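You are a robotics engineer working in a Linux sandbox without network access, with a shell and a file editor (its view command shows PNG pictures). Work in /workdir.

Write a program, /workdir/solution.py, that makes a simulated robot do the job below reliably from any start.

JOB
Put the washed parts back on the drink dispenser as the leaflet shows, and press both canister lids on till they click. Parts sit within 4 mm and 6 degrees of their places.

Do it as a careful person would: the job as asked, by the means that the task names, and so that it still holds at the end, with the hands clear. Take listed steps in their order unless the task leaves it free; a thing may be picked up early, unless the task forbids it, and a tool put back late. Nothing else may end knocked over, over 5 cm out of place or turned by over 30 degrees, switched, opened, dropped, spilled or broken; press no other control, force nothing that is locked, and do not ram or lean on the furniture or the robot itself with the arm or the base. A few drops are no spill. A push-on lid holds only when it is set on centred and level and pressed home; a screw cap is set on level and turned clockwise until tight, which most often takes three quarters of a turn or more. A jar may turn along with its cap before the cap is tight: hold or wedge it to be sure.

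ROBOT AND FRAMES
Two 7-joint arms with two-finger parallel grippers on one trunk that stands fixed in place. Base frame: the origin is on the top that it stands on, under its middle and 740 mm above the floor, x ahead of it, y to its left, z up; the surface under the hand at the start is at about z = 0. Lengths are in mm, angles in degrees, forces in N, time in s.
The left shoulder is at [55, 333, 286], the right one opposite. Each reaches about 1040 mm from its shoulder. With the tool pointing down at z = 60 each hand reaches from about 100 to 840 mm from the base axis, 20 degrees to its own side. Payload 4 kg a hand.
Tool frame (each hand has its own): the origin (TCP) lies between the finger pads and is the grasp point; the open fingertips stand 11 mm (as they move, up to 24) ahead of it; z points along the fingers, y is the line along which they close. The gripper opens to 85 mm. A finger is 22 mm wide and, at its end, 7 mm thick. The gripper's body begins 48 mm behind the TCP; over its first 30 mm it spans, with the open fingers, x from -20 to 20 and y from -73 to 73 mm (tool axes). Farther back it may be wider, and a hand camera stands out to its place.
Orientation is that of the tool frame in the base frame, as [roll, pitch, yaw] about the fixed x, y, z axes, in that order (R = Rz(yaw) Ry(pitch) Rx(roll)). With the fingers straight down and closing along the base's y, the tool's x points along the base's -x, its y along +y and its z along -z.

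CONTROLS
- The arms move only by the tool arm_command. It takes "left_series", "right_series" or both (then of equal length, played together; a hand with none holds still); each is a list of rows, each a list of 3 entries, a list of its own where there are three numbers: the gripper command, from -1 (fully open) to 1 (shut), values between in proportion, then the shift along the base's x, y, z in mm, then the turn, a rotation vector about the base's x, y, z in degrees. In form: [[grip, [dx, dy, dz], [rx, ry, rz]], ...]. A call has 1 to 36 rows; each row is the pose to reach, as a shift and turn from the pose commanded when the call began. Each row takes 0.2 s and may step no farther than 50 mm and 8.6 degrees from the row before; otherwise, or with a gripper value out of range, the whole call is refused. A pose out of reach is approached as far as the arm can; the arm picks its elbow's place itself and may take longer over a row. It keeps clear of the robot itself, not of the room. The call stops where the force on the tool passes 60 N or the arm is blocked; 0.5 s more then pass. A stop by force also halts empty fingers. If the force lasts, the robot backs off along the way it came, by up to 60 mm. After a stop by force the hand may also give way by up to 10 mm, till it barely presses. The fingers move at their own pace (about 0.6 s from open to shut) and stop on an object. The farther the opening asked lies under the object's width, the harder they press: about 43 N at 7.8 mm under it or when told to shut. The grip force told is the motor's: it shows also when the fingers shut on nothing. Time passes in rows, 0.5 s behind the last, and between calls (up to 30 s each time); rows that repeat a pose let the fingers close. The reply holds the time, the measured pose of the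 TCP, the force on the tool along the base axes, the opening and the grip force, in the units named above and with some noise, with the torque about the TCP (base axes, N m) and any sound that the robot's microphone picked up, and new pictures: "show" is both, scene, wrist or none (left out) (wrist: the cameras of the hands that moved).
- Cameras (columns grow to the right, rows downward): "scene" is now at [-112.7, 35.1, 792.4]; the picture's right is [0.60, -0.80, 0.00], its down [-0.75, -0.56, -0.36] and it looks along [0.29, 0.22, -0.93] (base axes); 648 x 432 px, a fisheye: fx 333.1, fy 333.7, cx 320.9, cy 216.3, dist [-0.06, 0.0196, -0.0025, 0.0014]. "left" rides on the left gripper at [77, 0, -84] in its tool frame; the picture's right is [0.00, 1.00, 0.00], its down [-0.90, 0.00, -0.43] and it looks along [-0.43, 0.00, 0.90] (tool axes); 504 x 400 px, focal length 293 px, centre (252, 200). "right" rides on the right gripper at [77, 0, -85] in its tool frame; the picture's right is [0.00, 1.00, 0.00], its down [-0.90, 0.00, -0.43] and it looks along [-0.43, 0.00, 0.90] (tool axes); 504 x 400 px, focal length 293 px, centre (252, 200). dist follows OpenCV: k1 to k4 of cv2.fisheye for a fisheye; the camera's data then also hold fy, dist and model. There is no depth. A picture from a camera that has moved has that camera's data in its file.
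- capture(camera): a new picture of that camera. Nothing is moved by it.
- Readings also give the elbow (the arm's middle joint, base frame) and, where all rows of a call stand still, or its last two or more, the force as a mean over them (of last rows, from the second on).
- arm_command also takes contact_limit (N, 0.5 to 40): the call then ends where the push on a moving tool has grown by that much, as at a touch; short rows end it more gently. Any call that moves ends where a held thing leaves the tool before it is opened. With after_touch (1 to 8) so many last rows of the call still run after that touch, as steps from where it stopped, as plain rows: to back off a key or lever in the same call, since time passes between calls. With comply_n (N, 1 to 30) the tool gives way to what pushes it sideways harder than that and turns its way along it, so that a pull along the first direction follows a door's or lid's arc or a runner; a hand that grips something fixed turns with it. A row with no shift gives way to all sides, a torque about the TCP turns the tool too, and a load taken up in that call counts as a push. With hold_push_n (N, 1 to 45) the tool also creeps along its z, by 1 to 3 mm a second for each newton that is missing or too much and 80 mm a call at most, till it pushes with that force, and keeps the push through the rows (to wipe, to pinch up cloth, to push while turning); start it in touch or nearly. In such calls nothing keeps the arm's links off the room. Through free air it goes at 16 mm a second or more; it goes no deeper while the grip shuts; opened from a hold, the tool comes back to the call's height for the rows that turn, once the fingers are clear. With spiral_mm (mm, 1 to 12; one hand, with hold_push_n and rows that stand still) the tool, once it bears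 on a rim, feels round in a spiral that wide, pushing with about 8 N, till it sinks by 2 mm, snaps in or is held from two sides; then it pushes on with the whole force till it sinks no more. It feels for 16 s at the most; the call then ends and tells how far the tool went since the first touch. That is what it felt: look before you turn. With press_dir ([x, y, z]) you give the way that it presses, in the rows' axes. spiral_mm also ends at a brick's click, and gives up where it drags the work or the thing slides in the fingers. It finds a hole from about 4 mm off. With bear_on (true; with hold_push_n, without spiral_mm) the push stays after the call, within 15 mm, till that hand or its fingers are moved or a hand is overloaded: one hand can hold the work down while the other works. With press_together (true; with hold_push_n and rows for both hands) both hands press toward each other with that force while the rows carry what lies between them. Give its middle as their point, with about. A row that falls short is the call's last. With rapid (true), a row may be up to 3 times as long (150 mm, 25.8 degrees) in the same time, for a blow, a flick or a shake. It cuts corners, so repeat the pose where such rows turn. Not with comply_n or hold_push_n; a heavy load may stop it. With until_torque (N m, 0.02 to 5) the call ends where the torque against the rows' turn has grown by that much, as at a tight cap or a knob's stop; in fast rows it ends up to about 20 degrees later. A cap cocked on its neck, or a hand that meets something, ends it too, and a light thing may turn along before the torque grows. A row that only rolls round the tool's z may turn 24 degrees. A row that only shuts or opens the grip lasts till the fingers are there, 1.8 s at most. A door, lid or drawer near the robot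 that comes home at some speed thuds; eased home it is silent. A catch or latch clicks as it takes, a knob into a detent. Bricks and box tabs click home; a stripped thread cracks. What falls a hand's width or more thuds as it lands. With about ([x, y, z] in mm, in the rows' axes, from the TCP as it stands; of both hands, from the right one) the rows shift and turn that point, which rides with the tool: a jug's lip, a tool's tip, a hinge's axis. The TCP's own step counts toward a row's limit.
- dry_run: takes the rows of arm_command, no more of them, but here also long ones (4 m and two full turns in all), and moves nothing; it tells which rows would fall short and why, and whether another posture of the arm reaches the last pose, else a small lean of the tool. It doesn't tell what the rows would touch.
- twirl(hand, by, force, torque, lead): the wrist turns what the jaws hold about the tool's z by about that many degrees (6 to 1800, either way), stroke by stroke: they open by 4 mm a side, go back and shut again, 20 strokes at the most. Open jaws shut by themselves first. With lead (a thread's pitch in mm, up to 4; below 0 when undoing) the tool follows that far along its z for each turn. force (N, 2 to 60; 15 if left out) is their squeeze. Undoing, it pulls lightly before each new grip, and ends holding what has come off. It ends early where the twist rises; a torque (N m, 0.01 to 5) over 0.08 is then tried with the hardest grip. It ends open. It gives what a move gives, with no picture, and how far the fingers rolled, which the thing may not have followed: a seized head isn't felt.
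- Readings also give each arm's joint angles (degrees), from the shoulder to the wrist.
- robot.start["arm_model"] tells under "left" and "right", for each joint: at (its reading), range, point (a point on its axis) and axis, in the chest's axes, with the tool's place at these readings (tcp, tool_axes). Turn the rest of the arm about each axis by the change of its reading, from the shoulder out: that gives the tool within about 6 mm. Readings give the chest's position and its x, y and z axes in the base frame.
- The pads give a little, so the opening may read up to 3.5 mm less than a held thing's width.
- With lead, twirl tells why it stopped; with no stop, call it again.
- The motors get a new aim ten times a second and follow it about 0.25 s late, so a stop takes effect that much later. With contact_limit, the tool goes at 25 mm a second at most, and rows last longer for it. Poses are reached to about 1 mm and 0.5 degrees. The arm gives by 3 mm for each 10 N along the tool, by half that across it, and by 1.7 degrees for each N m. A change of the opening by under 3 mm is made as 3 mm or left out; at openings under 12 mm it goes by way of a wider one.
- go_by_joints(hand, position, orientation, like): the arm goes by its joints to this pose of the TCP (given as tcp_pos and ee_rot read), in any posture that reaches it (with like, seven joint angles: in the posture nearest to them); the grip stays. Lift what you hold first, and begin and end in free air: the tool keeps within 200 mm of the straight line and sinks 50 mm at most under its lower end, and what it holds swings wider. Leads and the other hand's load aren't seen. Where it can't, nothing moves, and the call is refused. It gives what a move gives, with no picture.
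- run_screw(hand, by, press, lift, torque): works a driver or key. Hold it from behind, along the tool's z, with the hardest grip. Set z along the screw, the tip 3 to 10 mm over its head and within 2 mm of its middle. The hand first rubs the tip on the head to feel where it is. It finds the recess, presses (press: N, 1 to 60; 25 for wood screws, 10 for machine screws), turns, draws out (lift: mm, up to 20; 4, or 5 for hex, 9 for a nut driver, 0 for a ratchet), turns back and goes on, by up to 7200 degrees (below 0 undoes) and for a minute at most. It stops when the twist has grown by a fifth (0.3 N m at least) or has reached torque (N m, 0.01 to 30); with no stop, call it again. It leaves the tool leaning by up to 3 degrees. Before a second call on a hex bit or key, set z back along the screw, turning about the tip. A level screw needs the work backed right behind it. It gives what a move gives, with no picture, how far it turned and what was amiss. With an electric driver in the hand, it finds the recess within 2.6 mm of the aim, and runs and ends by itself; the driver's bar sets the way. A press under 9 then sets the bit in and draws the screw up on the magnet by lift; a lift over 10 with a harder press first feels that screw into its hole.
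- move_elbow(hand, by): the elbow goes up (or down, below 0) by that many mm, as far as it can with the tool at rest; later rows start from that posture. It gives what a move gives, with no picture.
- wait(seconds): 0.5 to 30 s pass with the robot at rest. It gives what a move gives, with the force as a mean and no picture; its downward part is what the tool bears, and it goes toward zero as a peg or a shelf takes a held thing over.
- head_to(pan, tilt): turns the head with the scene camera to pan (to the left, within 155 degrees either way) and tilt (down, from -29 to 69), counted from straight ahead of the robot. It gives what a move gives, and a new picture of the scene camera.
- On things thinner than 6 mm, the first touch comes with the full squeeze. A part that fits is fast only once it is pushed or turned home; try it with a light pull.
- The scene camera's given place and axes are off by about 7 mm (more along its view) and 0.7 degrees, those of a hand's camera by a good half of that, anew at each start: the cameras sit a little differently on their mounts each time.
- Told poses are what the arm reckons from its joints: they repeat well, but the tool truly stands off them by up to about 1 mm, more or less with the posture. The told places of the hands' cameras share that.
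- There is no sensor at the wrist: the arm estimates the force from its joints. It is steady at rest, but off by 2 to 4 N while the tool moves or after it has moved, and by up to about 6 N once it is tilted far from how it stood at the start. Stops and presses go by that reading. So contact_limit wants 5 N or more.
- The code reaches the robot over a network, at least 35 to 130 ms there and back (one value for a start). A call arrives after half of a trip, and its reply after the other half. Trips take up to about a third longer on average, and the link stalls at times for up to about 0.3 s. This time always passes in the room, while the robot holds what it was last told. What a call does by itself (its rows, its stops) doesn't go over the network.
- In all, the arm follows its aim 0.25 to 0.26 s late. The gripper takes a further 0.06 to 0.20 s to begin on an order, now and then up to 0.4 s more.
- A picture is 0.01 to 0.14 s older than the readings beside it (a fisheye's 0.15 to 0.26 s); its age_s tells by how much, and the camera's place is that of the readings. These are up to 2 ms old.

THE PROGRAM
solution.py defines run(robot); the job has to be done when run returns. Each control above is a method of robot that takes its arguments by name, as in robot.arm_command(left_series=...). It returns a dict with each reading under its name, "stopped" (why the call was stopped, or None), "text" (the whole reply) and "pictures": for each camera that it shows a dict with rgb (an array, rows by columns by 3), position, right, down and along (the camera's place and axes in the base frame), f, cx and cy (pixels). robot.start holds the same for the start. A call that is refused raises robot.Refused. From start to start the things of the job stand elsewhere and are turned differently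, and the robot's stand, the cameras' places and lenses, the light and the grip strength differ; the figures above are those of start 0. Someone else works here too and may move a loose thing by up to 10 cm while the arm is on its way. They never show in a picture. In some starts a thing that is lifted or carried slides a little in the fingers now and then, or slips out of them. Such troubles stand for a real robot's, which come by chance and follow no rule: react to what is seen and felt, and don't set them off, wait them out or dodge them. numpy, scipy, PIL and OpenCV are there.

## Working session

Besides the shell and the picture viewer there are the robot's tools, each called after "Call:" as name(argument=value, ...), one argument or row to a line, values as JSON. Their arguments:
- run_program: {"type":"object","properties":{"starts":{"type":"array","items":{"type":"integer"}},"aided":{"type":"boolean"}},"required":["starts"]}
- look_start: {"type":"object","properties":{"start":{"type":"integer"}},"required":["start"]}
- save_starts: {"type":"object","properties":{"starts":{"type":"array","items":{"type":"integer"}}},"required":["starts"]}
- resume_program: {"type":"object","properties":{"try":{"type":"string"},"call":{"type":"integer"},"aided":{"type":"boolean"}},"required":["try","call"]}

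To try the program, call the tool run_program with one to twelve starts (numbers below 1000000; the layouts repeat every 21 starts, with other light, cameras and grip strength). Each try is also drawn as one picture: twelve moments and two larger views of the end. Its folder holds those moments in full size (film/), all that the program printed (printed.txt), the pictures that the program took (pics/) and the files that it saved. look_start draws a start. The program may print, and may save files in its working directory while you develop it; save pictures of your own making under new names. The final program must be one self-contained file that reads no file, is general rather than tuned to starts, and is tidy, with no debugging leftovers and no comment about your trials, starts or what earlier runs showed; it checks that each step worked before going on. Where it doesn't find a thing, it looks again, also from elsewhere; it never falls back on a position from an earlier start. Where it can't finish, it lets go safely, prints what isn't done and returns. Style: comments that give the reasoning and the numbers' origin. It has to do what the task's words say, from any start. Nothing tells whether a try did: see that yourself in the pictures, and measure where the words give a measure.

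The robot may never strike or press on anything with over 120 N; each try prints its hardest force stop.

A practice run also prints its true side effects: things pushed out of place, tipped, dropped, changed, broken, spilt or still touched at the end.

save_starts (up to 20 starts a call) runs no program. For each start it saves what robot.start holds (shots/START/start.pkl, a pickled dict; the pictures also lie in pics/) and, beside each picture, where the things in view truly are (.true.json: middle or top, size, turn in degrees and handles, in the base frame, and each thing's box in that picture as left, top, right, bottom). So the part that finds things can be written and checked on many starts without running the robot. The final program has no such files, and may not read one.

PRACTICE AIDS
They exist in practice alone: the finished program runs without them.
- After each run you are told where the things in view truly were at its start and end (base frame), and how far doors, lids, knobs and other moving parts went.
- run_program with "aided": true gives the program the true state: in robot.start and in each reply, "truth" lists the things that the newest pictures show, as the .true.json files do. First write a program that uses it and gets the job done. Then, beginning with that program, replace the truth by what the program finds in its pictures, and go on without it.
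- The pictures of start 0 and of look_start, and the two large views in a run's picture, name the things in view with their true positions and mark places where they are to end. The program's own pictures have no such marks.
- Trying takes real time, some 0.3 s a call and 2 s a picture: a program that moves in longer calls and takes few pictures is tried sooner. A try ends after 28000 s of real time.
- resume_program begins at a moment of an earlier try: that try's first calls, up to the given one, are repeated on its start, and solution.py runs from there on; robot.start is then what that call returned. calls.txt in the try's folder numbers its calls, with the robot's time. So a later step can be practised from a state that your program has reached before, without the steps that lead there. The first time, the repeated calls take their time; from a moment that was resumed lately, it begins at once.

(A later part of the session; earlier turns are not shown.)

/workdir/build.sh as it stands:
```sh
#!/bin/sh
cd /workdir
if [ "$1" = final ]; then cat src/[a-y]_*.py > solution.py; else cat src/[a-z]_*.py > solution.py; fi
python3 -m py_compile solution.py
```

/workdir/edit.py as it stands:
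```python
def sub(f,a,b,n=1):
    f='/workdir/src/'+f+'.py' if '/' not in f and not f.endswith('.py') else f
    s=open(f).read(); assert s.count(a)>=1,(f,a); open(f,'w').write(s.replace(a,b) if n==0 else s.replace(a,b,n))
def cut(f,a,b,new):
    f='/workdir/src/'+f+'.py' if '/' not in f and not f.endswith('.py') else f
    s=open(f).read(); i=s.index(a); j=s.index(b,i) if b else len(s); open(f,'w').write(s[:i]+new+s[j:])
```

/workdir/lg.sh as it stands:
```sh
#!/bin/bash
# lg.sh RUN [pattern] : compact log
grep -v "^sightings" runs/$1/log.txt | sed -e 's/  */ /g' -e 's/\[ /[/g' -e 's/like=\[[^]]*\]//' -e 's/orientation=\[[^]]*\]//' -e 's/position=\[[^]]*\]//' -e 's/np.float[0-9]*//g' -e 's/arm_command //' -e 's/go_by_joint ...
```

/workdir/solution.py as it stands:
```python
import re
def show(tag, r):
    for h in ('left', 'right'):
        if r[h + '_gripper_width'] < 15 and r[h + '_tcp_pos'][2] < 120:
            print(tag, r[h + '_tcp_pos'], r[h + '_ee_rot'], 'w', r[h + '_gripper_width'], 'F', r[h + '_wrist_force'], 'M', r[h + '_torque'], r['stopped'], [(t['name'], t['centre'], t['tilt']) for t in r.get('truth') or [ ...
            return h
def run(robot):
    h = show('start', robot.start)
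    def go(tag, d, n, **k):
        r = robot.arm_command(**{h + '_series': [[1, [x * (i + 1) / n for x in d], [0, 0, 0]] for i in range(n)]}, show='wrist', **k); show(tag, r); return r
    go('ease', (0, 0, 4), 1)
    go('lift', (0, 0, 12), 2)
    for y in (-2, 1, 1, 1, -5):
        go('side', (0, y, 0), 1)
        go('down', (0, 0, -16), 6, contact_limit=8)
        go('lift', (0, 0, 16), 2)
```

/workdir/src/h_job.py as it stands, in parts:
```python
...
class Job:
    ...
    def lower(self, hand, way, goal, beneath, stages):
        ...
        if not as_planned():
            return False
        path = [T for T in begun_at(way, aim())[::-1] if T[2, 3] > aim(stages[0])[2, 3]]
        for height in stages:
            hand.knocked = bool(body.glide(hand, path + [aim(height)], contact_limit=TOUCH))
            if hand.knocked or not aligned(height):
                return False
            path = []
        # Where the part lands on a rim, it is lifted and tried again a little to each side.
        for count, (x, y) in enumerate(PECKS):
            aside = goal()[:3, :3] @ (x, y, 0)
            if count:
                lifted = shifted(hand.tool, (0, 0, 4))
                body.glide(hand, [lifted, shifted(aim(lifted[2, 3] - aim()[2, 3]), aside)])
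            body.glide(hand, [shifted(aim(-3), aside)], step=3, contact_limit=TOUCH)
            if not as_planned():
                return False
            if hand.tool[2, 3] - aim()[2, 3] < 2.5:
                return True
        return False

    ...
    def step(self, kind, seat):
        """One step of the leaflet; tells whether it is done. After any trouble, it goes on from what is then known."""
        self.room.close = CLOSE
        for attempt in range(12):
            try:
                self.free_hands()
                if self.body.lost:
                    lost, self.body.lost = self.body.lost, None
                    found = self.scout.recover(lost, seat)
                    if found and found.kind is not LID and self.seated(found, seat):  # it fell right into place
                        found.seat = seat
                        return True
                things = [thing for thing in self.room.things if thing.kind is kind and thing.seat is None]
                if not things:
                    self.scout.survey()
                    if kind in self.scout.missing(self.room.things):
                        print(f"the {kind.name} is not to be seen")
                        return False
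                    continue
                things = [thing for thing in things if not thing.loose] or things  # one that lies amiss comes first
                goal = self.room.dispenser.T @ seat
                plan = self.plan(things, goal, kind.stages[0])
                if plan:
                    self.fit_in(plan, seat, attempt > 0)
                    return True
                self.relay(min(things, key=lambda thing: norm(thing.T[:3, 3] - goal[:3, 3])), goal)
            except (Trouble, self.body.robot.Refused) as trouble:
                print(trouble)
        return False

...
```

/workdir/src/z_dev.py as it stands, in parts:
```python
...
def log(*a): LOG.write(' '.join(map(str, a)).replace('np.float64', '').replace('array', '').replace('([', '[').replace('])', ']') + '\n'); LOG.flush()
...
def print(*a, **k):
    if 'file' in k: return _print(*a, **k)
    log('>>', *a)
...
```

Call:
resume_program(
  try="058_start176",
  call=89,
  aided=true,
)

```text
start 176: the program ran to its end; ended at 235 s after 17 calls; force stops 0; side effects: cup grid is still touched; picture: runs/061_start176/film.png
truly, at the start (base frame, mm): drip pan middle [298.0, 250.0, 12.0], turned 0.0 degrees; cup grid middle [360.0, 383.0, 11.0], turned -6.0 degrees; bowl bridge middle [324.0, 492.0, 13.0], turned 1.0 degrees; mixing funnel middle [517.0, 744.0, 23.0], turned -57.0 degrees; steam hood middle [107.0, 896.0, 10.0], turned 173.0 degrees; cocoa canister middle [573.0, 916.0, 45.0], turned 57.0 degrees; powder rotor middle [275.0, 829.0, 37.0], turned 104.0 degrees; mixing funnel middle [285.0, 1037.0, 23.0], turned -146.0 degrees; steam hood middle [379.0, 1170.0, 10.0], turned 64.0 degrees; malt canister middle [343.0, 911.0, 45.0], turned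 -83.0 degrees; powder rotor middle [84.0, 744.0, 37.0], turned -108.0 degrees; canister lid middle [456.0, 208.0, 10.0], turned -147.0 degrees; canister lid middle [231.0, 111.0, 10.0], turned 143.0 degrees; tiffin lid middle [365.0, 2.0, 10.0], turned -90.0 degrees; medium tiffin tin middle [263.0, -95.0, 24.0], turned -90.0 degrees; tiffin handle middle [358.0, -165.0, 21.0], turned -90.0 degrees
truly, at the end (base frame, mm): drip pan middle [270.0, 650.0, 24.0], turned 89.0 degrees; cup grid middle [271.0, 649.0, 58.0], turned 90.0 degrees; bowl bridge middle [324.0, 492.0, 13.0], turned 1.0 degrees; mixing funnel middle [517.0, 744.0, 23.0], turned -57.0 degrees; steam hood middle [107.0, 896.0, 10.0], turned 173.0 degrees; cocoa canister middle [573.0, 916.0, 45.0], turned 57.0 degrees; powder rotor middle [275.0, 829.0, 37.0], turned 104.0 degrees; powder rotor middle [84.0, 744.0, 37.0], turned -108.0 degrees; canister lid middle [456.0, 208.0, 10.0], turned -147.0 degrees; canister lid middle [231.0, 111.0, 10.0], turned 143.0 degrees; drink dispenser middle [320.0, 650.0, 87.0], turned -90.0 degrees; medium tiffin tin middle [263.0, -95.0, 24.0], turned -90.0 degrees; tiffin lid middle [365.0, 2.0, 10.0], turned -90.0 degrees; tiffin handle middle [358.0, -165.0, 21.0], turned -90.0 degrees
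ft [266.6, 651.5, 76.6] [-180.0, 3.9, 179.9] w 12.0 F [-0.3, 0.1, -1.0] M [-0.13, -0.06, -0.08] None [('drip pan', [270.0, 650.0, 24.0], 0), ('cup grid', [271.0, 650.0, 54.0], 0)]
side [267.5, 652.9, 75.8] [-179.9, 3.9, 179.9] w 12.0 F [-0.3, -1.2, -0.3] M [0.01, -0.24, -0.07] None [('drip pan', [270.0, 650.0, 24.0], 0), ('cup grid', [271.0, 652.0, 53.0], 0)]
down [267.2, 652.8, 65.3] [179.2, 4.1, 179.8] w 12.4 F [1.0, -0.7, -0.2] M [-0.03, 0.16, 0.07] stopped in row 6 (left hand): the force on the tool changed by as much as was asked; the commanded pose now lies on the row's line, as far along as the tool got [('drip pan', [270.0, 650.0, 24.0], 0), ('cup grid', [271.0, 652.0, 42.0], 3)]
lift [266.8, 652.6, 80.3] [179.9, 4.3, 179.8] w 12.0 F [-1.3, -0.6, -3.6] M [-0.08, -0.25, -0.04] None [('drip pan', [270.0, 650.0, 24.0], 0), ('cup grid', [271.0, 652.0, 58.0], 2)]
side [267.4, 653.8, 81.0] [180.0, 4.3, 179.8] w 12.0 F [-0.7, -1.8, -1.8] M [-0.01, -0.2, -0.04] None [('drip pan', [270.0, 650.0, 24.0], 0), ('cup grid', [271.0, 653.0, 58.0], 2)]
down [267.1, 653.7, 65.9] [179.4, 4.0, 179.8] w 12.0 F [-0.2, -0.9, 2.3] M [0.02, 0.13, 0.17] None [('drip pan', [270.0, 650.0, 24.0], 0), ('cup grid', [271.0, 653.0, 43.0], 2)]
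lift [267.1, 653.6, 80.5] [-180.0, 4.3, 179.8] w 12.0 F [-1.3, 0.9, -2.7] M [-0.33, -0.2, 0.04] None [('drip pan', [270.0, 650.0, 24.0], 0), ('cup grid', [271.0, 653.0, 58.0], 2)]
side [266.6, 654.6, 80.0] [-180.0, 4.3, 179.8] w 12.0 F [-0.7, 0.0, -2.7] M [-0.14, -0.08, -0.11] None [('drip pan', [270.0, 650.0, 24.0], 0), ('cup grid', [270.0, 654.0, 57.0], 2)]
down [267.4, 654.5, 66.0] [179.3, 4.1, 179.8] w 12.0 F [-0.1, -1.3, 3.5] M [0.21, 0.16, 0.15] None [('drip pan', [270.0, 650.0, 24.0], 0), ('cup grid', [271.0, 654.0, 43.0], 2)]
lift [266.6, 654.5, 80.2] [-180.0, 4.3, 179.8] w 12.0 F [-0.5, -0.8, -2.0] M [-0.1, -0.14, -0.03] None [('drip pan', [270.0, 650.0, 24.0], 0), ('cup grid', [270.0, 654.0, 57.0], 2)]
side [267.4, 650.1, 80.6] [179.9, 4.3, 179.8] w 12.0 F [-0.2, -0.1, -1.7] M [-0.21, 0.04, 0.03] None [('drip pan', [270.0, 650.0, 24.0], 0), ('cup grid', [271.0, 649.0, 58.0], 2)]
down [266.8, 649.5, 64.2] [-180.0, 4.3, 179.8] w 12.0 F [-0.6, 0.8, -2.0] M [-0.3, -0.22, 0.11] None [('drip pan', [270.0, 650.0, 24.0], 0), ('cup grid', [271.0, 649.0, 41.0], 2)]
lift [267.1, 649.9, 80.3] [179.9, 4.3, 179.8] w 12.0 F [-0.8, -1.7, -1.0] M [0.22, 0.01, -0.12] None [('drip pan', [270.0, 650.0, 24.0], 0), ('cup grid', [271.0, 649.0, 58.0], 2)]
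```

```bash
cd /workdir && cp keep/final_v5.py solution.py; for d in 060_start191 061_start176; do head -7 runs/$d/printed.txt | sed -e 's/stopped in row.*got/STOP/' | cut -c1-230; echo; done; grep -h -B0 -A1 "contact_limit=8" runs/0{30,38,39,40,41,44,46}_start*/log.txt | grep -E "contact_limit=8" | grep -E "rows to 1.00" | grep -E "w 1[12]\.[0-9] " | python3 -c "
import sys,re,collections
C=collections.Counter();Z=[]
for l in sys.stdin:
    m=re.search(r'-> \[\s*(\S+)\s+(\S+)\s+(\S+?)\s*\].* w (\S+)',l)
    z=float(m[3])
    if 52<z<68: C[m[4]]+=1; Z.append(z)
print(C, sorted(Z))"
```

```text
start [217.1, 353.0, 61.1] [179.1, 0.0, -179.8] w 12.5 F [1.5, -2.4, 4.7] M [0.52, -0.04, 0.11] None [('drip pan', [219.0, 350.0, 24.0], 0), ('cup grid', [220.0, 353.0, 40.0], 5)]
ease [217.0, 352.5, 62.0] [179.5, 0.0, -179.8] w 12.5 F [0.9, 0.2, 2.9] M [0.31, -0.18, 0.04] None [('drip pan', [219.0, 350.0, 24.0], 0), ('cup grid', [219.0, 353.0, 41.0], 4)]
lift [216.7, 351.6, 72.7] [180.0, 0.0, -179.7] w 12.0 F [-1.3, -0.5, -0.9] M [0.09, -0.46, -0.02] None [('drip pan', [219.0, 349.0, 24.0], 0), ('cup grid', [219.0, 352.0, 51.0], 1)]
side [216.7, 349.4, 73.2] [180.0, 0.0, -179.8] w 12.0 F [0.8, -0.5, -1.1] M [0.07, -0.2, 0.02] None [('drip pan', [219.0, 349.0, 24.0], 0), ('cup grid', [219.0, 349.0, 52.0], 1)]
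down [216.9, 349.9, 58.7] [-179.9, 0.0, -179.8] w 12.0 F [0.5, 1.0, 2.7] M [-0.29, -0.15, 0.09] None [('drip pan', [219.0, 349.0, 24.0], 0), ('cup grid', [219.0, 350.0, 38.0], 0)]
lift [216.6, 348.7, 72.5] [180.0, 0.0, -179.8] w 12.0 F [-0.5, -0.5, -1.5] M [0.23, -0.35, 0.1] None [('drip pan', [219.0, 349.0, 24.0], 0), ('cup grid', [219.0, 348.0, 51.0], 0)]
side [216.7, 350.9, 72.4] [180.0, 0.0, -179.8] w 12.0 F [0.9, -0.9, -1.8] M [0.23, -0.08, 0.06] None [('drip pan', [219.0, 349.0, 24.0], 0), ('cup grid', [219.0, 351.0, 51.0], 0)]

start [267.6, 653.6, 61.6] [179.1, 4.1, 179.7] w 12.8 F [0.0, -1.1, 5.1] M [0.26, -0.15, 0.07] None [('drip pan', [270.0, 650.0, 24.0], 0), ('cup grid', [271.0, 653.0, 39.0], 5)]
ease [267.2, 653.7, 63.0] [179.7, 4.1, 179.8] w 12.8 F [-1.5, -0.4, 1.8] M [0.03, -0.37, -0.04] None [('drip pan', [270.0, 650.0, 24.0], 0), ('cup grid', [271.0, 653.0, 40.0], 5)]
lift [267.0, 653.5, 74.0] [-180.0, 3.9, 179.9] w 12.0 F [-0.8, 1.9, -2.0] M [-0.46, -0.2, -0.13] None [('drip pan', [270.0, 650.0, 24.0], 0), ('cup grid', [270.0, 652.0, 51.0], 2)]
side [266.9, 651.3, 73.8] [-179.9, 3.9, 179.9] w 12.0 F [-0.8, 0.9, -1.7] M [-0.32, -0.06, -0.11] None [('drip pan', [270.0, 650.0, 24.0], 0), ('cup grid', [271.0, 650.0, 51.0], 1)]
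down [267.3, 651.6, 60.5] [-179.8, 3.9, 179.9] w 12.0 F [0.7, -1.0, -0.2] M [0.02, -0.09, 0.14] STOP [('drip pan', [270.0, 650.0, 24.0], 0), ('cup grid', [271.0, 650.0, 38.0], 0)]
lift [266.6, 651.5, 76.6] [-180.0, 3.9, 179.9] w 12.0 F [-0.3, 0.1, -1.0] M [-0.13, -0.06, -0.08] None [('drip pan', [270.0, 650.0, 24.0], 0), ('cup grid', [271.0, 650.0, 54.0], 0)]
side [267.5, 652.9, 75.8] [-179.9, 3.9, 179.9] w 12.0 F [-0.3, -1.2, -0.3] M [0.01, -0.24, -0.07] None [('drip pan', [270.0, 650.0, 24.0], 0), ('cup grid', [271.0, 652.0, 53.0], 0)]

Counter({'12.0': 22, '12.1': 10, '11.9': 9, '11.6': 6, '11.8': 5, '11.5': 4, '11.7': 1}) [52.3, 52.3, 52.5, 52.9, 55.9, 56.0, 56.6, 57.4, 57.4, 57.5, 57.5, 57.5, 57.7, 57.7, 57.8, 58.5, 58.6, 58.8, 59.0, 59.2, 59.3, 59.5, 59.5, 59.6, 59.6, 59.6, 59.8, 60.1, 60.2, 60.4, 60.5, 60.6, 60.6, 61.0, 61.1, 61.4, 61.6, 61.7, 61.9, 62.0, 62.3, 62.3, 63.0, 63.0, 64.5, 64.8, 65.1, 65.2, 65.3, 65.4, 66.2, 66.5, 66.7, 66.8, 67.2, 67.4, 67.4]
```

```bash
cd /workdir && python3 - <<'E'
import glob,re,collections
C=collections.defaultdict(collections.Counter); odd=[]
for f in sorted(glob.glob('runs/0[2-5]*_start*/log.txt')):
    if int(f[5:8])<24: continue
    L=[l for l in open(f) if l.startswith('  #') or l.startswith('inspected') or l.startswith('>>')]
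    for i,l in enumerate(L):
        if l.startswith('inspected'):
            kind=' '.join(l.split()[1:3])
            # back to the last guarded descent with shut jaws
            js=[j for j in range(max(0,i-9),i) if 'contact_limit=8' in L[j] and 'rows to 1.00' in L[j]]
            if not js: continue
            j=js[-1]
            W=lambda s:(lambda m:m and float(m[1]))(re.search(r' w (\S+)',s))
            before=[W(x) for x in L[max(0,j-6):j] if W(x) is not None][-1:]
            after=[W(x) for x in L[j:j+2] if W(x) is not None and 'rows to 1.00' in x]
            if before and after:
                d=round(after[-1]-before[0],1); C[kind][d]+=1
                if d>0.25: odd.append((f[5:-8],kind,d,l.strip()[-50:]))
for k,c in C.items(): print(k,sorted(c.items()))
for o in odd: print(o)
E
```

```text
drip pan [(-2.8, 1), (-0.3, 2), (0.0, 25)]
cup grid [(0.0, 28)]
bowl bridge [(0.0, 25)]
mixing funnel [(0.0, 46)]
steam hood [(-0.3, 1), (0.0, 48)]
cocoa canister [(0.0, 32)]
malt canister [(0.0, 31)]
powder rotor [(0.0, 60)]
canister lid [(0.0, 43)]
```

```bash
cd /workdir && python3 - <<'E'
from edit import *
sub('h_job', """        # Where the part lands on a rim, it is lifted and tried again a little to each side.
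        for count""", """        # Where the part lands on a rim, it is lifted and tried again a little to each side.
        width = hand.width
        for count""")
sub('h_job', """            if hand.tool[2, 3] - aim()[2, 3] < 2.5:
                return True
""", """            # Caught at one end, a wide part lets the hand sink all the same: it rolls, and prises the jaws apart.
            prised = beneath and hand.width > width + 0.25
            if hand.tool[2, 3] - aim()[2, 3] < 2.5 and not prised:
                return True
""")
sub('h_job', "for attempt in range(12):", "for attempt in range(20):")
E
cat >> src/z_dev.py <<'E'
_inspect = Job.inspect
def inspect(self, hand, thing, seat):
    _inspect(self, hand, thing, seat)
    if thing.kind is PAN:
        b = {650: -2.2, 350: -2.2, 250: 2.6, 300: 2.6}[int(round(self.room.dispenser.T[1, 3] / 50) * 50)]
        thing.T = thing.T @ at(b); log('>> biased', b)
Job.inspect = inspect
E
./build.sh
```

```text
(no output)
```

Call:
run_program(
  starts=[191,176,178,167],
  aided=true,
)

```text
start 191: the program ran to its end; ended at 175 s after 71 calls; force stops 0; side effects: none; picture: runs/062_start191/film.png
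truly, at the start (base frame, mm): drip pan middle [203.0, -80.0, 12.0], turned -31.0 degrees; cup grid middle [190.0, 132.0, 11.0], turned 16.0 degrees; bowl bridge middle [452.0, 263.0, 13.0], turned -91.0 degrees; mixing funnel middle [406.0, 551.0, 23.0], turned -13.0 degrees; steam hood middle [-11.0, 677.0, 10.0], turned 98.0 degrees; cocoa canister middle [238.0, 522.0, 45.0], turned -81.0 degrees; powder rotor middle [495.0, 695.0, 37.0], turned 25.0 degrees; mixing funnel middle [185.0, 864.0, 23.0], turned 88.0 degrees; steam hood middle [-9.0, 412.0, 10.0], turned 83.0 degrees; malt canister middle [285.0, 641.0, 45.0], turned -103.0 degrees; powder rotor middle [360.0, 794.0, 37.0], turned 58.0 degrees; canister lid middle [456.0, 65.0, 10.0], turned 68.0 degrees; canister lid middle [371.0, -51.0, 10.0], turned 49.0 degrees; leaflet middle [644.0, 18.0, 133.0], turned -92.0 degrees; drink dispenser middle [270.0, 350.0, 87.0], turned -90.0 degrees
truly, at the end (base frame, mm): drip pan middle [218.0, 351.0, 24.0], turned 90.0 degrees; cup grid middle [220.0, 353.0, 38.0], turned 90.0 degrees; bowl bridge middle [452.0, 263.0, 13.0], turned -91.0 degrees; mixing funnel middle [406.0, 551.0, 23.0], turned -13.0 degrees; steam hood middle [-11.0, 677.0, 10.0], turned 98.0 degrees; cocoa canister middle [238.0, 522.0, 45.0], turned -81.0 degrees; powder rotor middle [495.0, 695.0, 37.0], turned 25.0 degrees; mixing funnel middle [185.0, 864.0, 23.0], turned 88.0 degrees; steam hood middle [-9.0, 412.0, 10.0], turned 83.0 degrees; malt canister middle [285.0, 641.0, 45.0], turned -103.0 degrees; powder rotor middle [360.0, 794.0, 37.0], turned 58.0 degrees; canister lid middle [456.0, 65.0, 10.0], turned 68.0 degrees; canister lid middle [371.0, -51.0, 10.0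], turned 49.0 degrees; leaflet middle [644.0, 18.0, 133.0], turned -92.0 degrees

start 176: the program ran to its end; ended at 191 s after 81 calls; force stops 0; side effects: none; picture: runs/062_start176/film.png
truly, at the start (base frame, mm): drip pan middle [298.0, 250.0, 12.0], turned 0.0 degrees; cup grid middle [360.0, 383.0, 11.0], turned -6.0 degrees; bowl bridge middle [324.0, 492.0, 13.0], turned 1.0 degrees; mixing funnel middle [517.0, 744.0, 23.0], turned -57.0 degrees; steam hood middle [107.0, 896.0, 10.0], turned 173.0 degrees; cocoa canister middle [573.0, 916.0, 45.0], turned 57.0 degrees; powder rotor middle [275.0, 829.0, 37.0], turned 104.0 degrees; mixing funnel middle [285.0, 1037.0, 23.0], turned -146.0 degrees; steam hood middle [379.0, 1170.0, 10.0], turned 64.0 degrees; malt canister middle [343.0, 911.0, 45.0], turned -83.0 degrees; powder rotor middle [84.0, 744.0, 37.0], turned -108.0 degrees; canister lid middle [456.0, 208.0, 10.0], turned -147.0 degrees; canister lid middle [231.0, 111.0, 10.0], turned 143.0 degrees; tiffin lid middle [365.0, 2.0, 10.0], turned -90.0 degrees; medium tiffin tin middle [263.0, -95.0, 24.0], turned -90.0 degrees; tiffin handle middle [358.0, -165.0, 21.0], turned -90.0 degrees
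truly, at the end (base frame, mm): drip pan middle [270.0, 649.0, 24.0], turned -90.0 degrees; cup grid middle [270.0, 650.0, 38.0], turned -90.0 degrees; bowl bridge middle [324.0, 492.0, 13.0], turned 1.0 degrees; mixing funnel middle [517.0, 744.0, 23.0], turned -57.0 degrees; steam hood middle [107.0, 896.0, 10.0], turned 173.0 degrees; cocoa canister middle [573.0, 916.0, 45.0], turned 57.0 degrees; powder rotor middle [275.0, 829.0, 37.0], turned 104.0 degrees; malt canister middle [343.0, 911.0, 45.0], turned -83.0 degrees; powder rotor middle [84.0, 744.0, 37.0], turned -108.0 degrees; canister lid middle [456.0, 208.0, 10.0], turned -147.0 degrees; canister lid middle [231.0, 111.0, 10.0], turned 143.0 degrees; drink dispenser middle [320.0, 650.0, 87.0], turned -90.0 degrees; medium tiffin tin middle [263.0, -95.0, 24.0], turned -90.0 degrees; tiffin lid middle [365.0, 2.0, 10.0], turned -90.0 degrees; tiffin handle middle [358.0, -165.0, 21.0], turned -90.0 degrees

start 178: the program ran to its end; ended at 146 s after 64 calls; force stops 0; side effects: none; picture: runs/062_start178/film.png
truly, at the start (base frame, mm): drip pan middle [298.0, -150.0, 12.0], turned 0.0 degrees; cup grid middle [296.0, -22.0, 11.0], turned -2.0 degrees; bowl bridge middle [402.0, 90.0, 13.0], turned 2.0 degrees; mixing funnel middle [157.0, 705.0, 23.0], turned 65.0 degrees; steam hood middle [563.0, 366.0, 10.0], turned 99.0 degrees; cocoa canister middle [258.0, 415.0, 45.0], turned -91.0 degrees; powder rotor middle [517.0, 587.0, 37.0], turned 113.0 degrees; mixing funnel middle [304.0, 763.0, 23.0], turned 89.0 degrees; malt canister middle [294.0, 572.0, 45.0], turned 155.0 degrees; powder rotor middle [397.0, 708.0, 37.0], turned -177.0 degrees; canister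 lid middle [462.0, -15.0, 10.0], turned 57.0 degrees; canister lid middle [118.0, -147.0, 10.0], turned -106.0 degrees; drink dispenser middle [320.0, 250.0, 87.0], turned -90.0 degrees; leaflet middle [662.0, -71.0, 133.0], turned -89.0 degrees
truly, at the end (base frame, mm): drip pan middle [271.0, 250.0, 24.0], turned 90.0 degrees; cup grid middle [272.0, 249.0, 38.0], turned 90.0 degrees; bowl bridge middle [402.0, 90.0, 13.0], turned 2.0 degrees; steam hood middle [563.0, 366.0, 10.0], turned 99.0 degrees; cocoa canister middle [258.0, 415.0, 45.0], turned -91.0 degrees; powder rotor middle [517.0, 587.0, 37.0], turned 113.0 degrees; mixing funnel middle [304.0, 763.0, 23.0], turned 89.0 degrees; malt canister middle [294.0, 572.0, 45.0], turned 155.0 degrees; powder rotor middle [397.0, 708.0, 37.0], turned -177.0 degrees; canister lid middle [462.0, -15.0, 10.0], turned 57.0 degrees; canister lid middle [118.0, -147.0, 10.0], turned -106.0 degrees; leaflet middle [662.0, -71.0, 133.0], turned -89.0 degrees; drink dispenser middle [320.0, 250.0, 87.0], turned -90.0 degrees

start 167: the program ran to its end; ended at 166 s after 66 calls; force stops 0; side effects: none; picture: runs/062_start167/film.png
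truly, at the start (base frame, mm): drip pan middle [209.0, -88.0, 12.0], turned -5.0 degrees; cup grid middle [150.0, 38.0, 11.0], turned 0.0 degrees; bowl bridge middle [258.0, 141.0, 13.0], turned 1.0 degrees; mixing funnel middle [19.0, 595.0, 23.0], turned 150.0 degrees; steam hood middle [446.0, 745.0, 10.0], turned 108.0 degrees; cocoa canister middle [87.0, 474.0, 45.0], turned 96.0 degrees; powder rotor middle [478.0, 397.0, 37.0], turned -34.0 degrees; mixing funnel middle [283.0, 734.0, 23.0], turned 148.0 degrees; steam hood middle [311.0, 848.0, 10.0], turned 140.0 degrees; malt canister middle [302.0, 516.0, 45.0], turned -42.0 degrees; powder rotor middle [175.0, 639.0, 37.0], turned 2.0 degrees; canister lid middle [386.0, -167.0, 10.0], turned 4.0 degrees; canister lid middle [19.0, -199.0, 10.0], turned 84.0 degrees; leaflet middle [564.0, 65.0, 133.0], turned -92.0 degrees; drink dispenser middle [270.0, 300.0, 87.0], turned -90.0 degrees
truly, at the end (base frame, mm): drip pan middle [218.0, 300.0, 24.0], turned -90.0 degrees; cup grid middle [219.0, 299.0, 38.0], turned 90.0 degrees; bowl bridge middle [258.0, 141.0, 13.0], turned 1.0 degrees; mixing funnel middle [19.0, 595.0, 23.0], turned 150.0 degrees; steam hood middle [446.0, 745.0, 10.0], turned 108.0 degrees; cocoa canister middle [87.0, 474.0, 45.0], turned 96.0 degrees; powder rotor middle [478.0, 397.0, 37.0], turned -34.0 degrees; mixing funnel middle [283.0, 734.0, 23.0], turned 148.0 degrees; steam hood middle [311.0, 848.0, 10.0], turned 140.0 degrees; malt canister middle [302.0, 516.0, 45.0], turned -42.0 degrees; canister lid middle [386.0, -167.0, 10.0], turned 4.0 degrees; canister lid middle [19.0, -199.0, 10.0], turned 84.0 degrees; leaflet middle [564.0, 65.0, 133.0], turned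 -92.0 degrees; drink dispenser middle [270.0, 300.0, 87.0], turned -90.0 degrees
```

```bash
cd /workdir && for s in 191 176 178 167; do echo == $s; ./lg.sh 062_start$s | sed -n '/biased/,$p' | grep -E "^ #.*rows|^>>|inspected" | sed -e 's/q \[[^]]*\]//' -e 's/stopped in row.*/STOP/' | tail -n +8 | cut -c1-150 | tail -22; done
```

```text
== 191
 #58 181s right 2 rows to 1.00 [0.8 0.8 0.4] [0.1 0. -0.1] cl=8 -> [216.7 354.2 74.4]  w 12.0 F [0.3 -0.1 0.1] 
 #60 184s right 2 rows to 1.00 [-0.5 -0.6 -0. ] [0.1 0. -0. ] cl=8 -> [216.2 353.8 74.7]  w 12.0 F [1.1 0.5 -0.6] 
 #62 188s right 6 rows to 1.00 [0. -0.2 -17.3] [-0.3 -0.2 0. ] cl=8 -> [216.4 355.2 63.9]  w 12.5 F [0.1 -0.6 2.2] STOP
 #64 191s right 2 rows to 1.00 [0.4 -2.1 4. ] [-0.7 0.1 0.2] -> [215.9 351.3 68. ]  w 12.0 F [1.2 0.1 0.5] 
 #65 193s right 4 rows to 1.00 [0.9 1.8 -11.2] [0.5 0.1 0.1] cl=8 -> [216.8 353.2 59.5]  w 12.0 F [-0.2 -0.1 4.3] 
 #66 194s right 1 rows to 1.00 [0. 0.1 2.7] [0. 0. 0.] -> [216.9 353.2 59.5]  w 12.0 F [0.2 1.2 2.3] 
 #68 197s right 4 rows to 0.58 [0. 0. 0.] [0. 0. 0.] -> [217. 353.3 58.9]  w 18.5 F [-0.9 1.2 0.4] 
 #69 199s right 16 rows to 0.58 [5.7 -27.3 173.4] [0. 0. 0.] -> [223. 326.1 232.6]  w 18.5 F [-0.8 0.5 1. ] 
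inspected cup grid [-2.9 -0.3 0. -0. 0. -0.1]
>> Not done: bowl bridge, mixing funnel, mixing funnel, steam hood, steam hood, cocoa canister, malt canister, powder rotor, powder rotor, canister li
== 176
 #68 196s left 2 rows to 1.00 [0.2 1.2 0.1] [-0.4 -0. -0.1] cl=8 -> [267. 652.3 74.3]  w 12.0 F [0.4 -0.2 -2.1] 
 #70 200s left 6 rows to 1.00 [-0.3 -0.1 -16.7] [0.3 -0.3 -0.1] cl=8 -> [266.7 652.5 65.4]  w 12.4 F [0. -1.5 0. ] STOP
 #72 203s left 2 rows to 1.00 [-0.7 -0.2 4. ] [-0.5 0.2 0.1] -> [266.2 651.8 69.1]  w 12.0 F [0.4 -1. -2.4] 
 #73 204s left 3 rows to 1.00 [-0.2 0.5 -7.5] [0.2 -0. 0.2] cl=8 -> [266.4 652.1 64.9]  w 12.4 F [0.7 -0.5 -0.6] STOP
 #75 207s left 2 rows to 1.00 [-0.8 -1.4 4. ] [-0.5 0.1 -0.2] -> [264.7 650.4 69.2]  w 12.0 F [0.8 -0.3 -2.7] 
 #76 208s left 3 rows to 1.00 [0.9 0.3 -7.6] [0.6 -0. -0.1] cl=8 -> [265.4 651. 61.7]  w 12.0 F [0.7 0.3 -1.4] 
 #78 211s left 4 rows to 0.58 [0. 0. 0.] [0. 0. 0.] -> [265.5 650.9 61.7]  w 18.0 F [0.2 -0.3 -0.3] 
 #79 214s left 14 rows to 0.58 [-9. 0. 156.9] [0. 0. 0.] -> [256.3 651. 218.2]  w 18.0 F [-0.3 -0.3 -0.1] 
inspected cup grid [0.5 -1.1 -0. -0. -0. -0.1]
>> Not done: bowl bridge, mixing funnel, mixing funnel, steam hood, steam hood, cocoa canister, malt canister, powder rotor, powder rotor, canister li
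== 178
 #58 156s right 6 rows to 1.00 [-0.5 -0.2 -16.7] [-0.2 -0.3 0. ] cl=8 -> [266.6 248.8 60.4]  w 12.0 F [1.2 -2. 2.3] 
 #59 157s right 1 rows to 1.00 [0.3 0.8 2.4] [0. 0. 0.] -> [267.4 249.2 60.9]  w 12.0 F [0.4 -0.9 -1.3] 
 #61 160s right 4 rows to 0.58 [0. 0. 0.] [0. 0. 0.] -> [267.5 249.5 61. ]  w 18.0 F [0.6 -0.9 -1. ] 
 #62 163s right 14 rows to 0.58 [-9. 0. 156.9] [0. 0. 0.] -> [258.1 249.1 217.8]  w 18.0 F [-0.6 -2.1 -1.7] 
inspected cup grid [0.3 2.4 0. -0. 0. -0.2]
>> Not done: bowl bridge, mixing funnel, mixing funnel, steam hood, steam hood, cocoa canister, malt canister, powder rotor, powder rotor, canister li
== 167
 #50 161s right 6 rows to 1.00 [0.4 -0.5 -17. ] [0.1 -0.2 0.4] cl=8 -> [212.5 296.9 63.7]  w 12.3 F [-0.9 0.3 7.6] 
 #51 162s right 1 rows to 1.00 [0.2 1.1 5.7] [0. 0. 0.] -> [213.1 297.1 64.5]  w 12.3 F [-1.1 -0.6 1.5] 
 #53 165s right 2 rows to 1.00 [-1.2 -0.1 4. ] [-0.1 -0. 0.1] -> [211.9 297.1 67.9]  w 12.0 F [0.8 -0.9 -1.4] 
 #54 167s right 4 rows to 1.00 [0. -0.1 -10.6] [-0.3 0.2 -0. ] cl=8 -> [211.7 297.3 63.7]  w 12.3 F [-0.1 1.2 1.5] STOP
 #56 170s right 2 rows to 1.00 [0.4 -2.2 4. ] [0.7 0. 0. ] -> [212.4 294.7 67.2]  w 12.0 F [-0.3 0.5 -0.5] 
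 #57 173s right 4 rows to 1.00 [-0.3 0.4 -10.6] [-0.5 -0.2 -0.1] cl=8 -> [212. 295.5 64.9]  w 12.3 F [-0.7 0.9 0.7] STOP
 #59 175s right 2 rows to 1.00 [0.1 2.8 4. ] [-0. -0. -0.1] -> [212.4 297.6 67.2]  w 12.0 F [0.9 -0.2 -0.5] 
 #60 177s right 4 rows to 1.00 [-0.3 0.7 -10.8] [-0. -0. -0.2] cl=8 -> [212. 298.6 59. ]  w 12.0 F [0.2 0.2 3.7] 
 #61 178s right 1 rows to 1.00 [-0.1 0.3 2.6] [0. 0. 0.] -> [212.1 298.3 59.3]  w 12.0 F [0.7 0. 1.1] 
 #63 181s right 4 rows to 0.58 [0. 0. 0.] [0. 0. 0.] -> [212. 298.5 59.4]  w 17.9 F [0.7 0.1 1.4] 
 #64 184s right 16 rows to 0.58 [0. 0. 182.] [0. 0. 0.] -> [211.5 298.2 241.5]  w 17.9 F [0.3 1. 0.4] 
inspected cup grid [-0.1 -0.7 0. -0. 0. -0.6]
>> Not done: bowl bridge, mixing funnel, mixing funnel, steam hood, steam hood, cocoa canister, malt canister, powder rotor, powder rotor, canister li
```

```bash
cd /workdir && tail -9 runs/058_start176/calls.txt | tr '\n' ';'; cat > solution.py <<'E'
import numpy as np, re
def lids(r): return [(t['name'][:12], t['centre'][1:]) for t in r.get('truth') or [] if 'canister' in t['name']]
def run(robot):
    s = robot.start
    print(s['left_tcp_pos'], s['left_ee_rot'], s['left_gripper_width'])
    def go(g, d, n, **k):
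        return robot.arm_command(left_series=[[g, [x * (i + 1) / n for x in d], [0, 0, 0]] for i in range(n)] + [[g, list(d), [0, 0, 0]]] * 3, show='wrist', **k)
    r = s
    for y in (605, 696):
        p = np.array(r['left_tcp_pos'])
        r = go(-0.75, (376 - p[0], y - p[1], 330 - p[2]), 8)
        r = go(-0.75, (0, 0, 282 - r['left_tcp_pos'][2]), 8, contact_limit=8)
        r = go(1, (0, 0, 0), 3); print('held', r['left_gripper_width'], r['left_tcp_pos'], lids(r))
        r = go(1, (0, 0, 5), 4); print('lifted', lids(r))
        r = go(1, (0, 0, -5), 4, contact_limit=8)
        r = go(-0.75, (0, 0, 0), 3)
        r = go(-0.75, (0, 0, 50), 3)
E
```

```text
381 714.0 s arm_command;382 714.1 s capture;383 716.5 s arm_command;384 718.1 s arm_command;385 721.1 s arm_command;386 722.1 s arm_command;387 722.9 s arm_command;388 725.3 s go_by_joints;389 727.7 s go_by_joints;
```

Call:
resume_program(
  try="058_start176",
  call=387,
  aided=true,
)

```text
start 176: the program ran to its end; ended at 754 s after 14 calls; force stops 0; side effects: none; picture: runs/063_start176/film.png
truly, at the start (base frame, mm): drip pan middle [298.0, 250.0, 12.0], turned 0.0 degrees; cup grid middle [360.0, 383.0, 11.0], turned -6.0 degrees; bowl bridge middle [324.0, 492.0, 13.0], turned 1.0 degrees; mixing funnel middle [517.0, 744.0, 23.0], turned -57.0 degrees; steam hood middle [107.0, 896.0, 10.0], turned 173.0 degrees; cocoa canister middle [573.0, 916.0, 45.0], turned 57.0 degrees; powder rotor middle [275.0, 829.0, 37.0], turned 104.0 degrees; mixing funnel middle [285.0, 1037.0, 23.0], turned -146.0 degrees; steam hood middle [379.0, 1170.0, 10.0], turned 64.0 degrees; malt canister middle [343.0, 911.0, 45.0], turned -83.0 degrees; powder rotor middle [84.0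, 744.0, 37.0], turned -108.0 degrees; canister lid middle [456.0, 208.0, 10.0], turned -147.0 degrees; canister lid middle [231.0, 111.0, 10.0], turned 143.0 degrees; tiffin lid middle [365.0, 2.0, 10.0], turned -90.0 degrees; medium tiffin tin middle [263.0, -95.0, 24.0], turned -90.0 degrees; tiffin handle middle [358.0, -165.0, 21.0], turned -90.0 degrees
truly, at the end (base frame, mm): drip pan middle [271.0, 651.0, 24.0], turned 90.0 degrees; cup grid middle [271.0, 652.0, 38.0], turned 89.0 degrees; bowl bridge middle [288.0, 651.0, 138.0], turned -90.0 degrees; mixing funnel middle [287.0, 696.0, 136.0], turned -57.0 degrees; steam hood middle [288.0, 696.0, 161.0], turned 143.0 degrees; cocoa canister middle [349.0, 695.0, 210.0], turned -90.0 degrees; mixing funnel middle [288.0, 606.0, 136.0], turned -147.0 degrees; steam hood middle [287.0, 606.0, 161.0], turned 169.0 degrees; malt canister middle [349.0, 605.0, 210.0], turned -90.0 degrees; canister lid middle [375.0, 695.0, 259.0], turned 90.0 degrees; canister lid middle [376.0, 604.0, 258.0], turned -90.0 degrees; drink dispenser middle [320.0, 650.0, 87.0], turned -90.0 degrees; tiffin handle middle [358.0, -165.0, 21.0], turned -90.0 degrees; medium tiffin tin middle [263.0, -95.0, 24.0], turned -90.0 degrees; tiffin lid middle [365.0, 2.0, 10.0], turned -90.0 degrees
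[377.5, 606.3, 315.6] [-179.9, -12.4, 179.6] 0.0
held 58.0 [375.9, 605.3, 281.8] [('cocoa canist', [695.0, 210.0]), ('malt caniste', [605.0, 210.0]), ('canister lid', [696.0, 259.0]), ('canister lid', [605.0, 258.0])]
lifted [('cocoa canist', [695.0, 210.0]), ('malt caniste', [605.0, 215.0]), ('canister lid', [696.0, 259.0]), ('canister lid', [605.0, 262.0])]
held 58.0 [376.8, 695.6, 282.7] [('cocoa canist', [695.0, 210.0]), ('malt caniste', [605.0, 210.0]), ('canister lid', [695.0, 259.0]), ('canister lid', [604.0, 258.0])]
lifted [('cocoa canist', [695.0, 214.0]), ('malt caniste', [605.0, 210.0]), ('canister lid', [695.0, 263.0]), ('canister lid', [604.0, 258.0])]
```

```bash
cd /workdir && cp /tmp/z_dev_clean.py src/z_dev.py && ./build.sh final && diff keep/final_v5.py solution.py; awk 'length>120' solution.py | wc -l; cp solution.py keep/final_v6.py
```

```text
1625a1626
>         width = hand.width
1634c1635,1637
<             if hand.tool[2, 3] - aim()[2, 3] < 2.5:
---
>             # Caught at one end, a wide part lets the hand sink all the same: it rolls, and prises the jaws apart.
>             prised = beneath and hand.width > width + 0.25
>             if hand.tool[2, 3] - aim()[2, 3] < 2.5 and not prised:
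1807c1810
<         for attempt in range(12):
---
>         for attempt in range(20):
0
```

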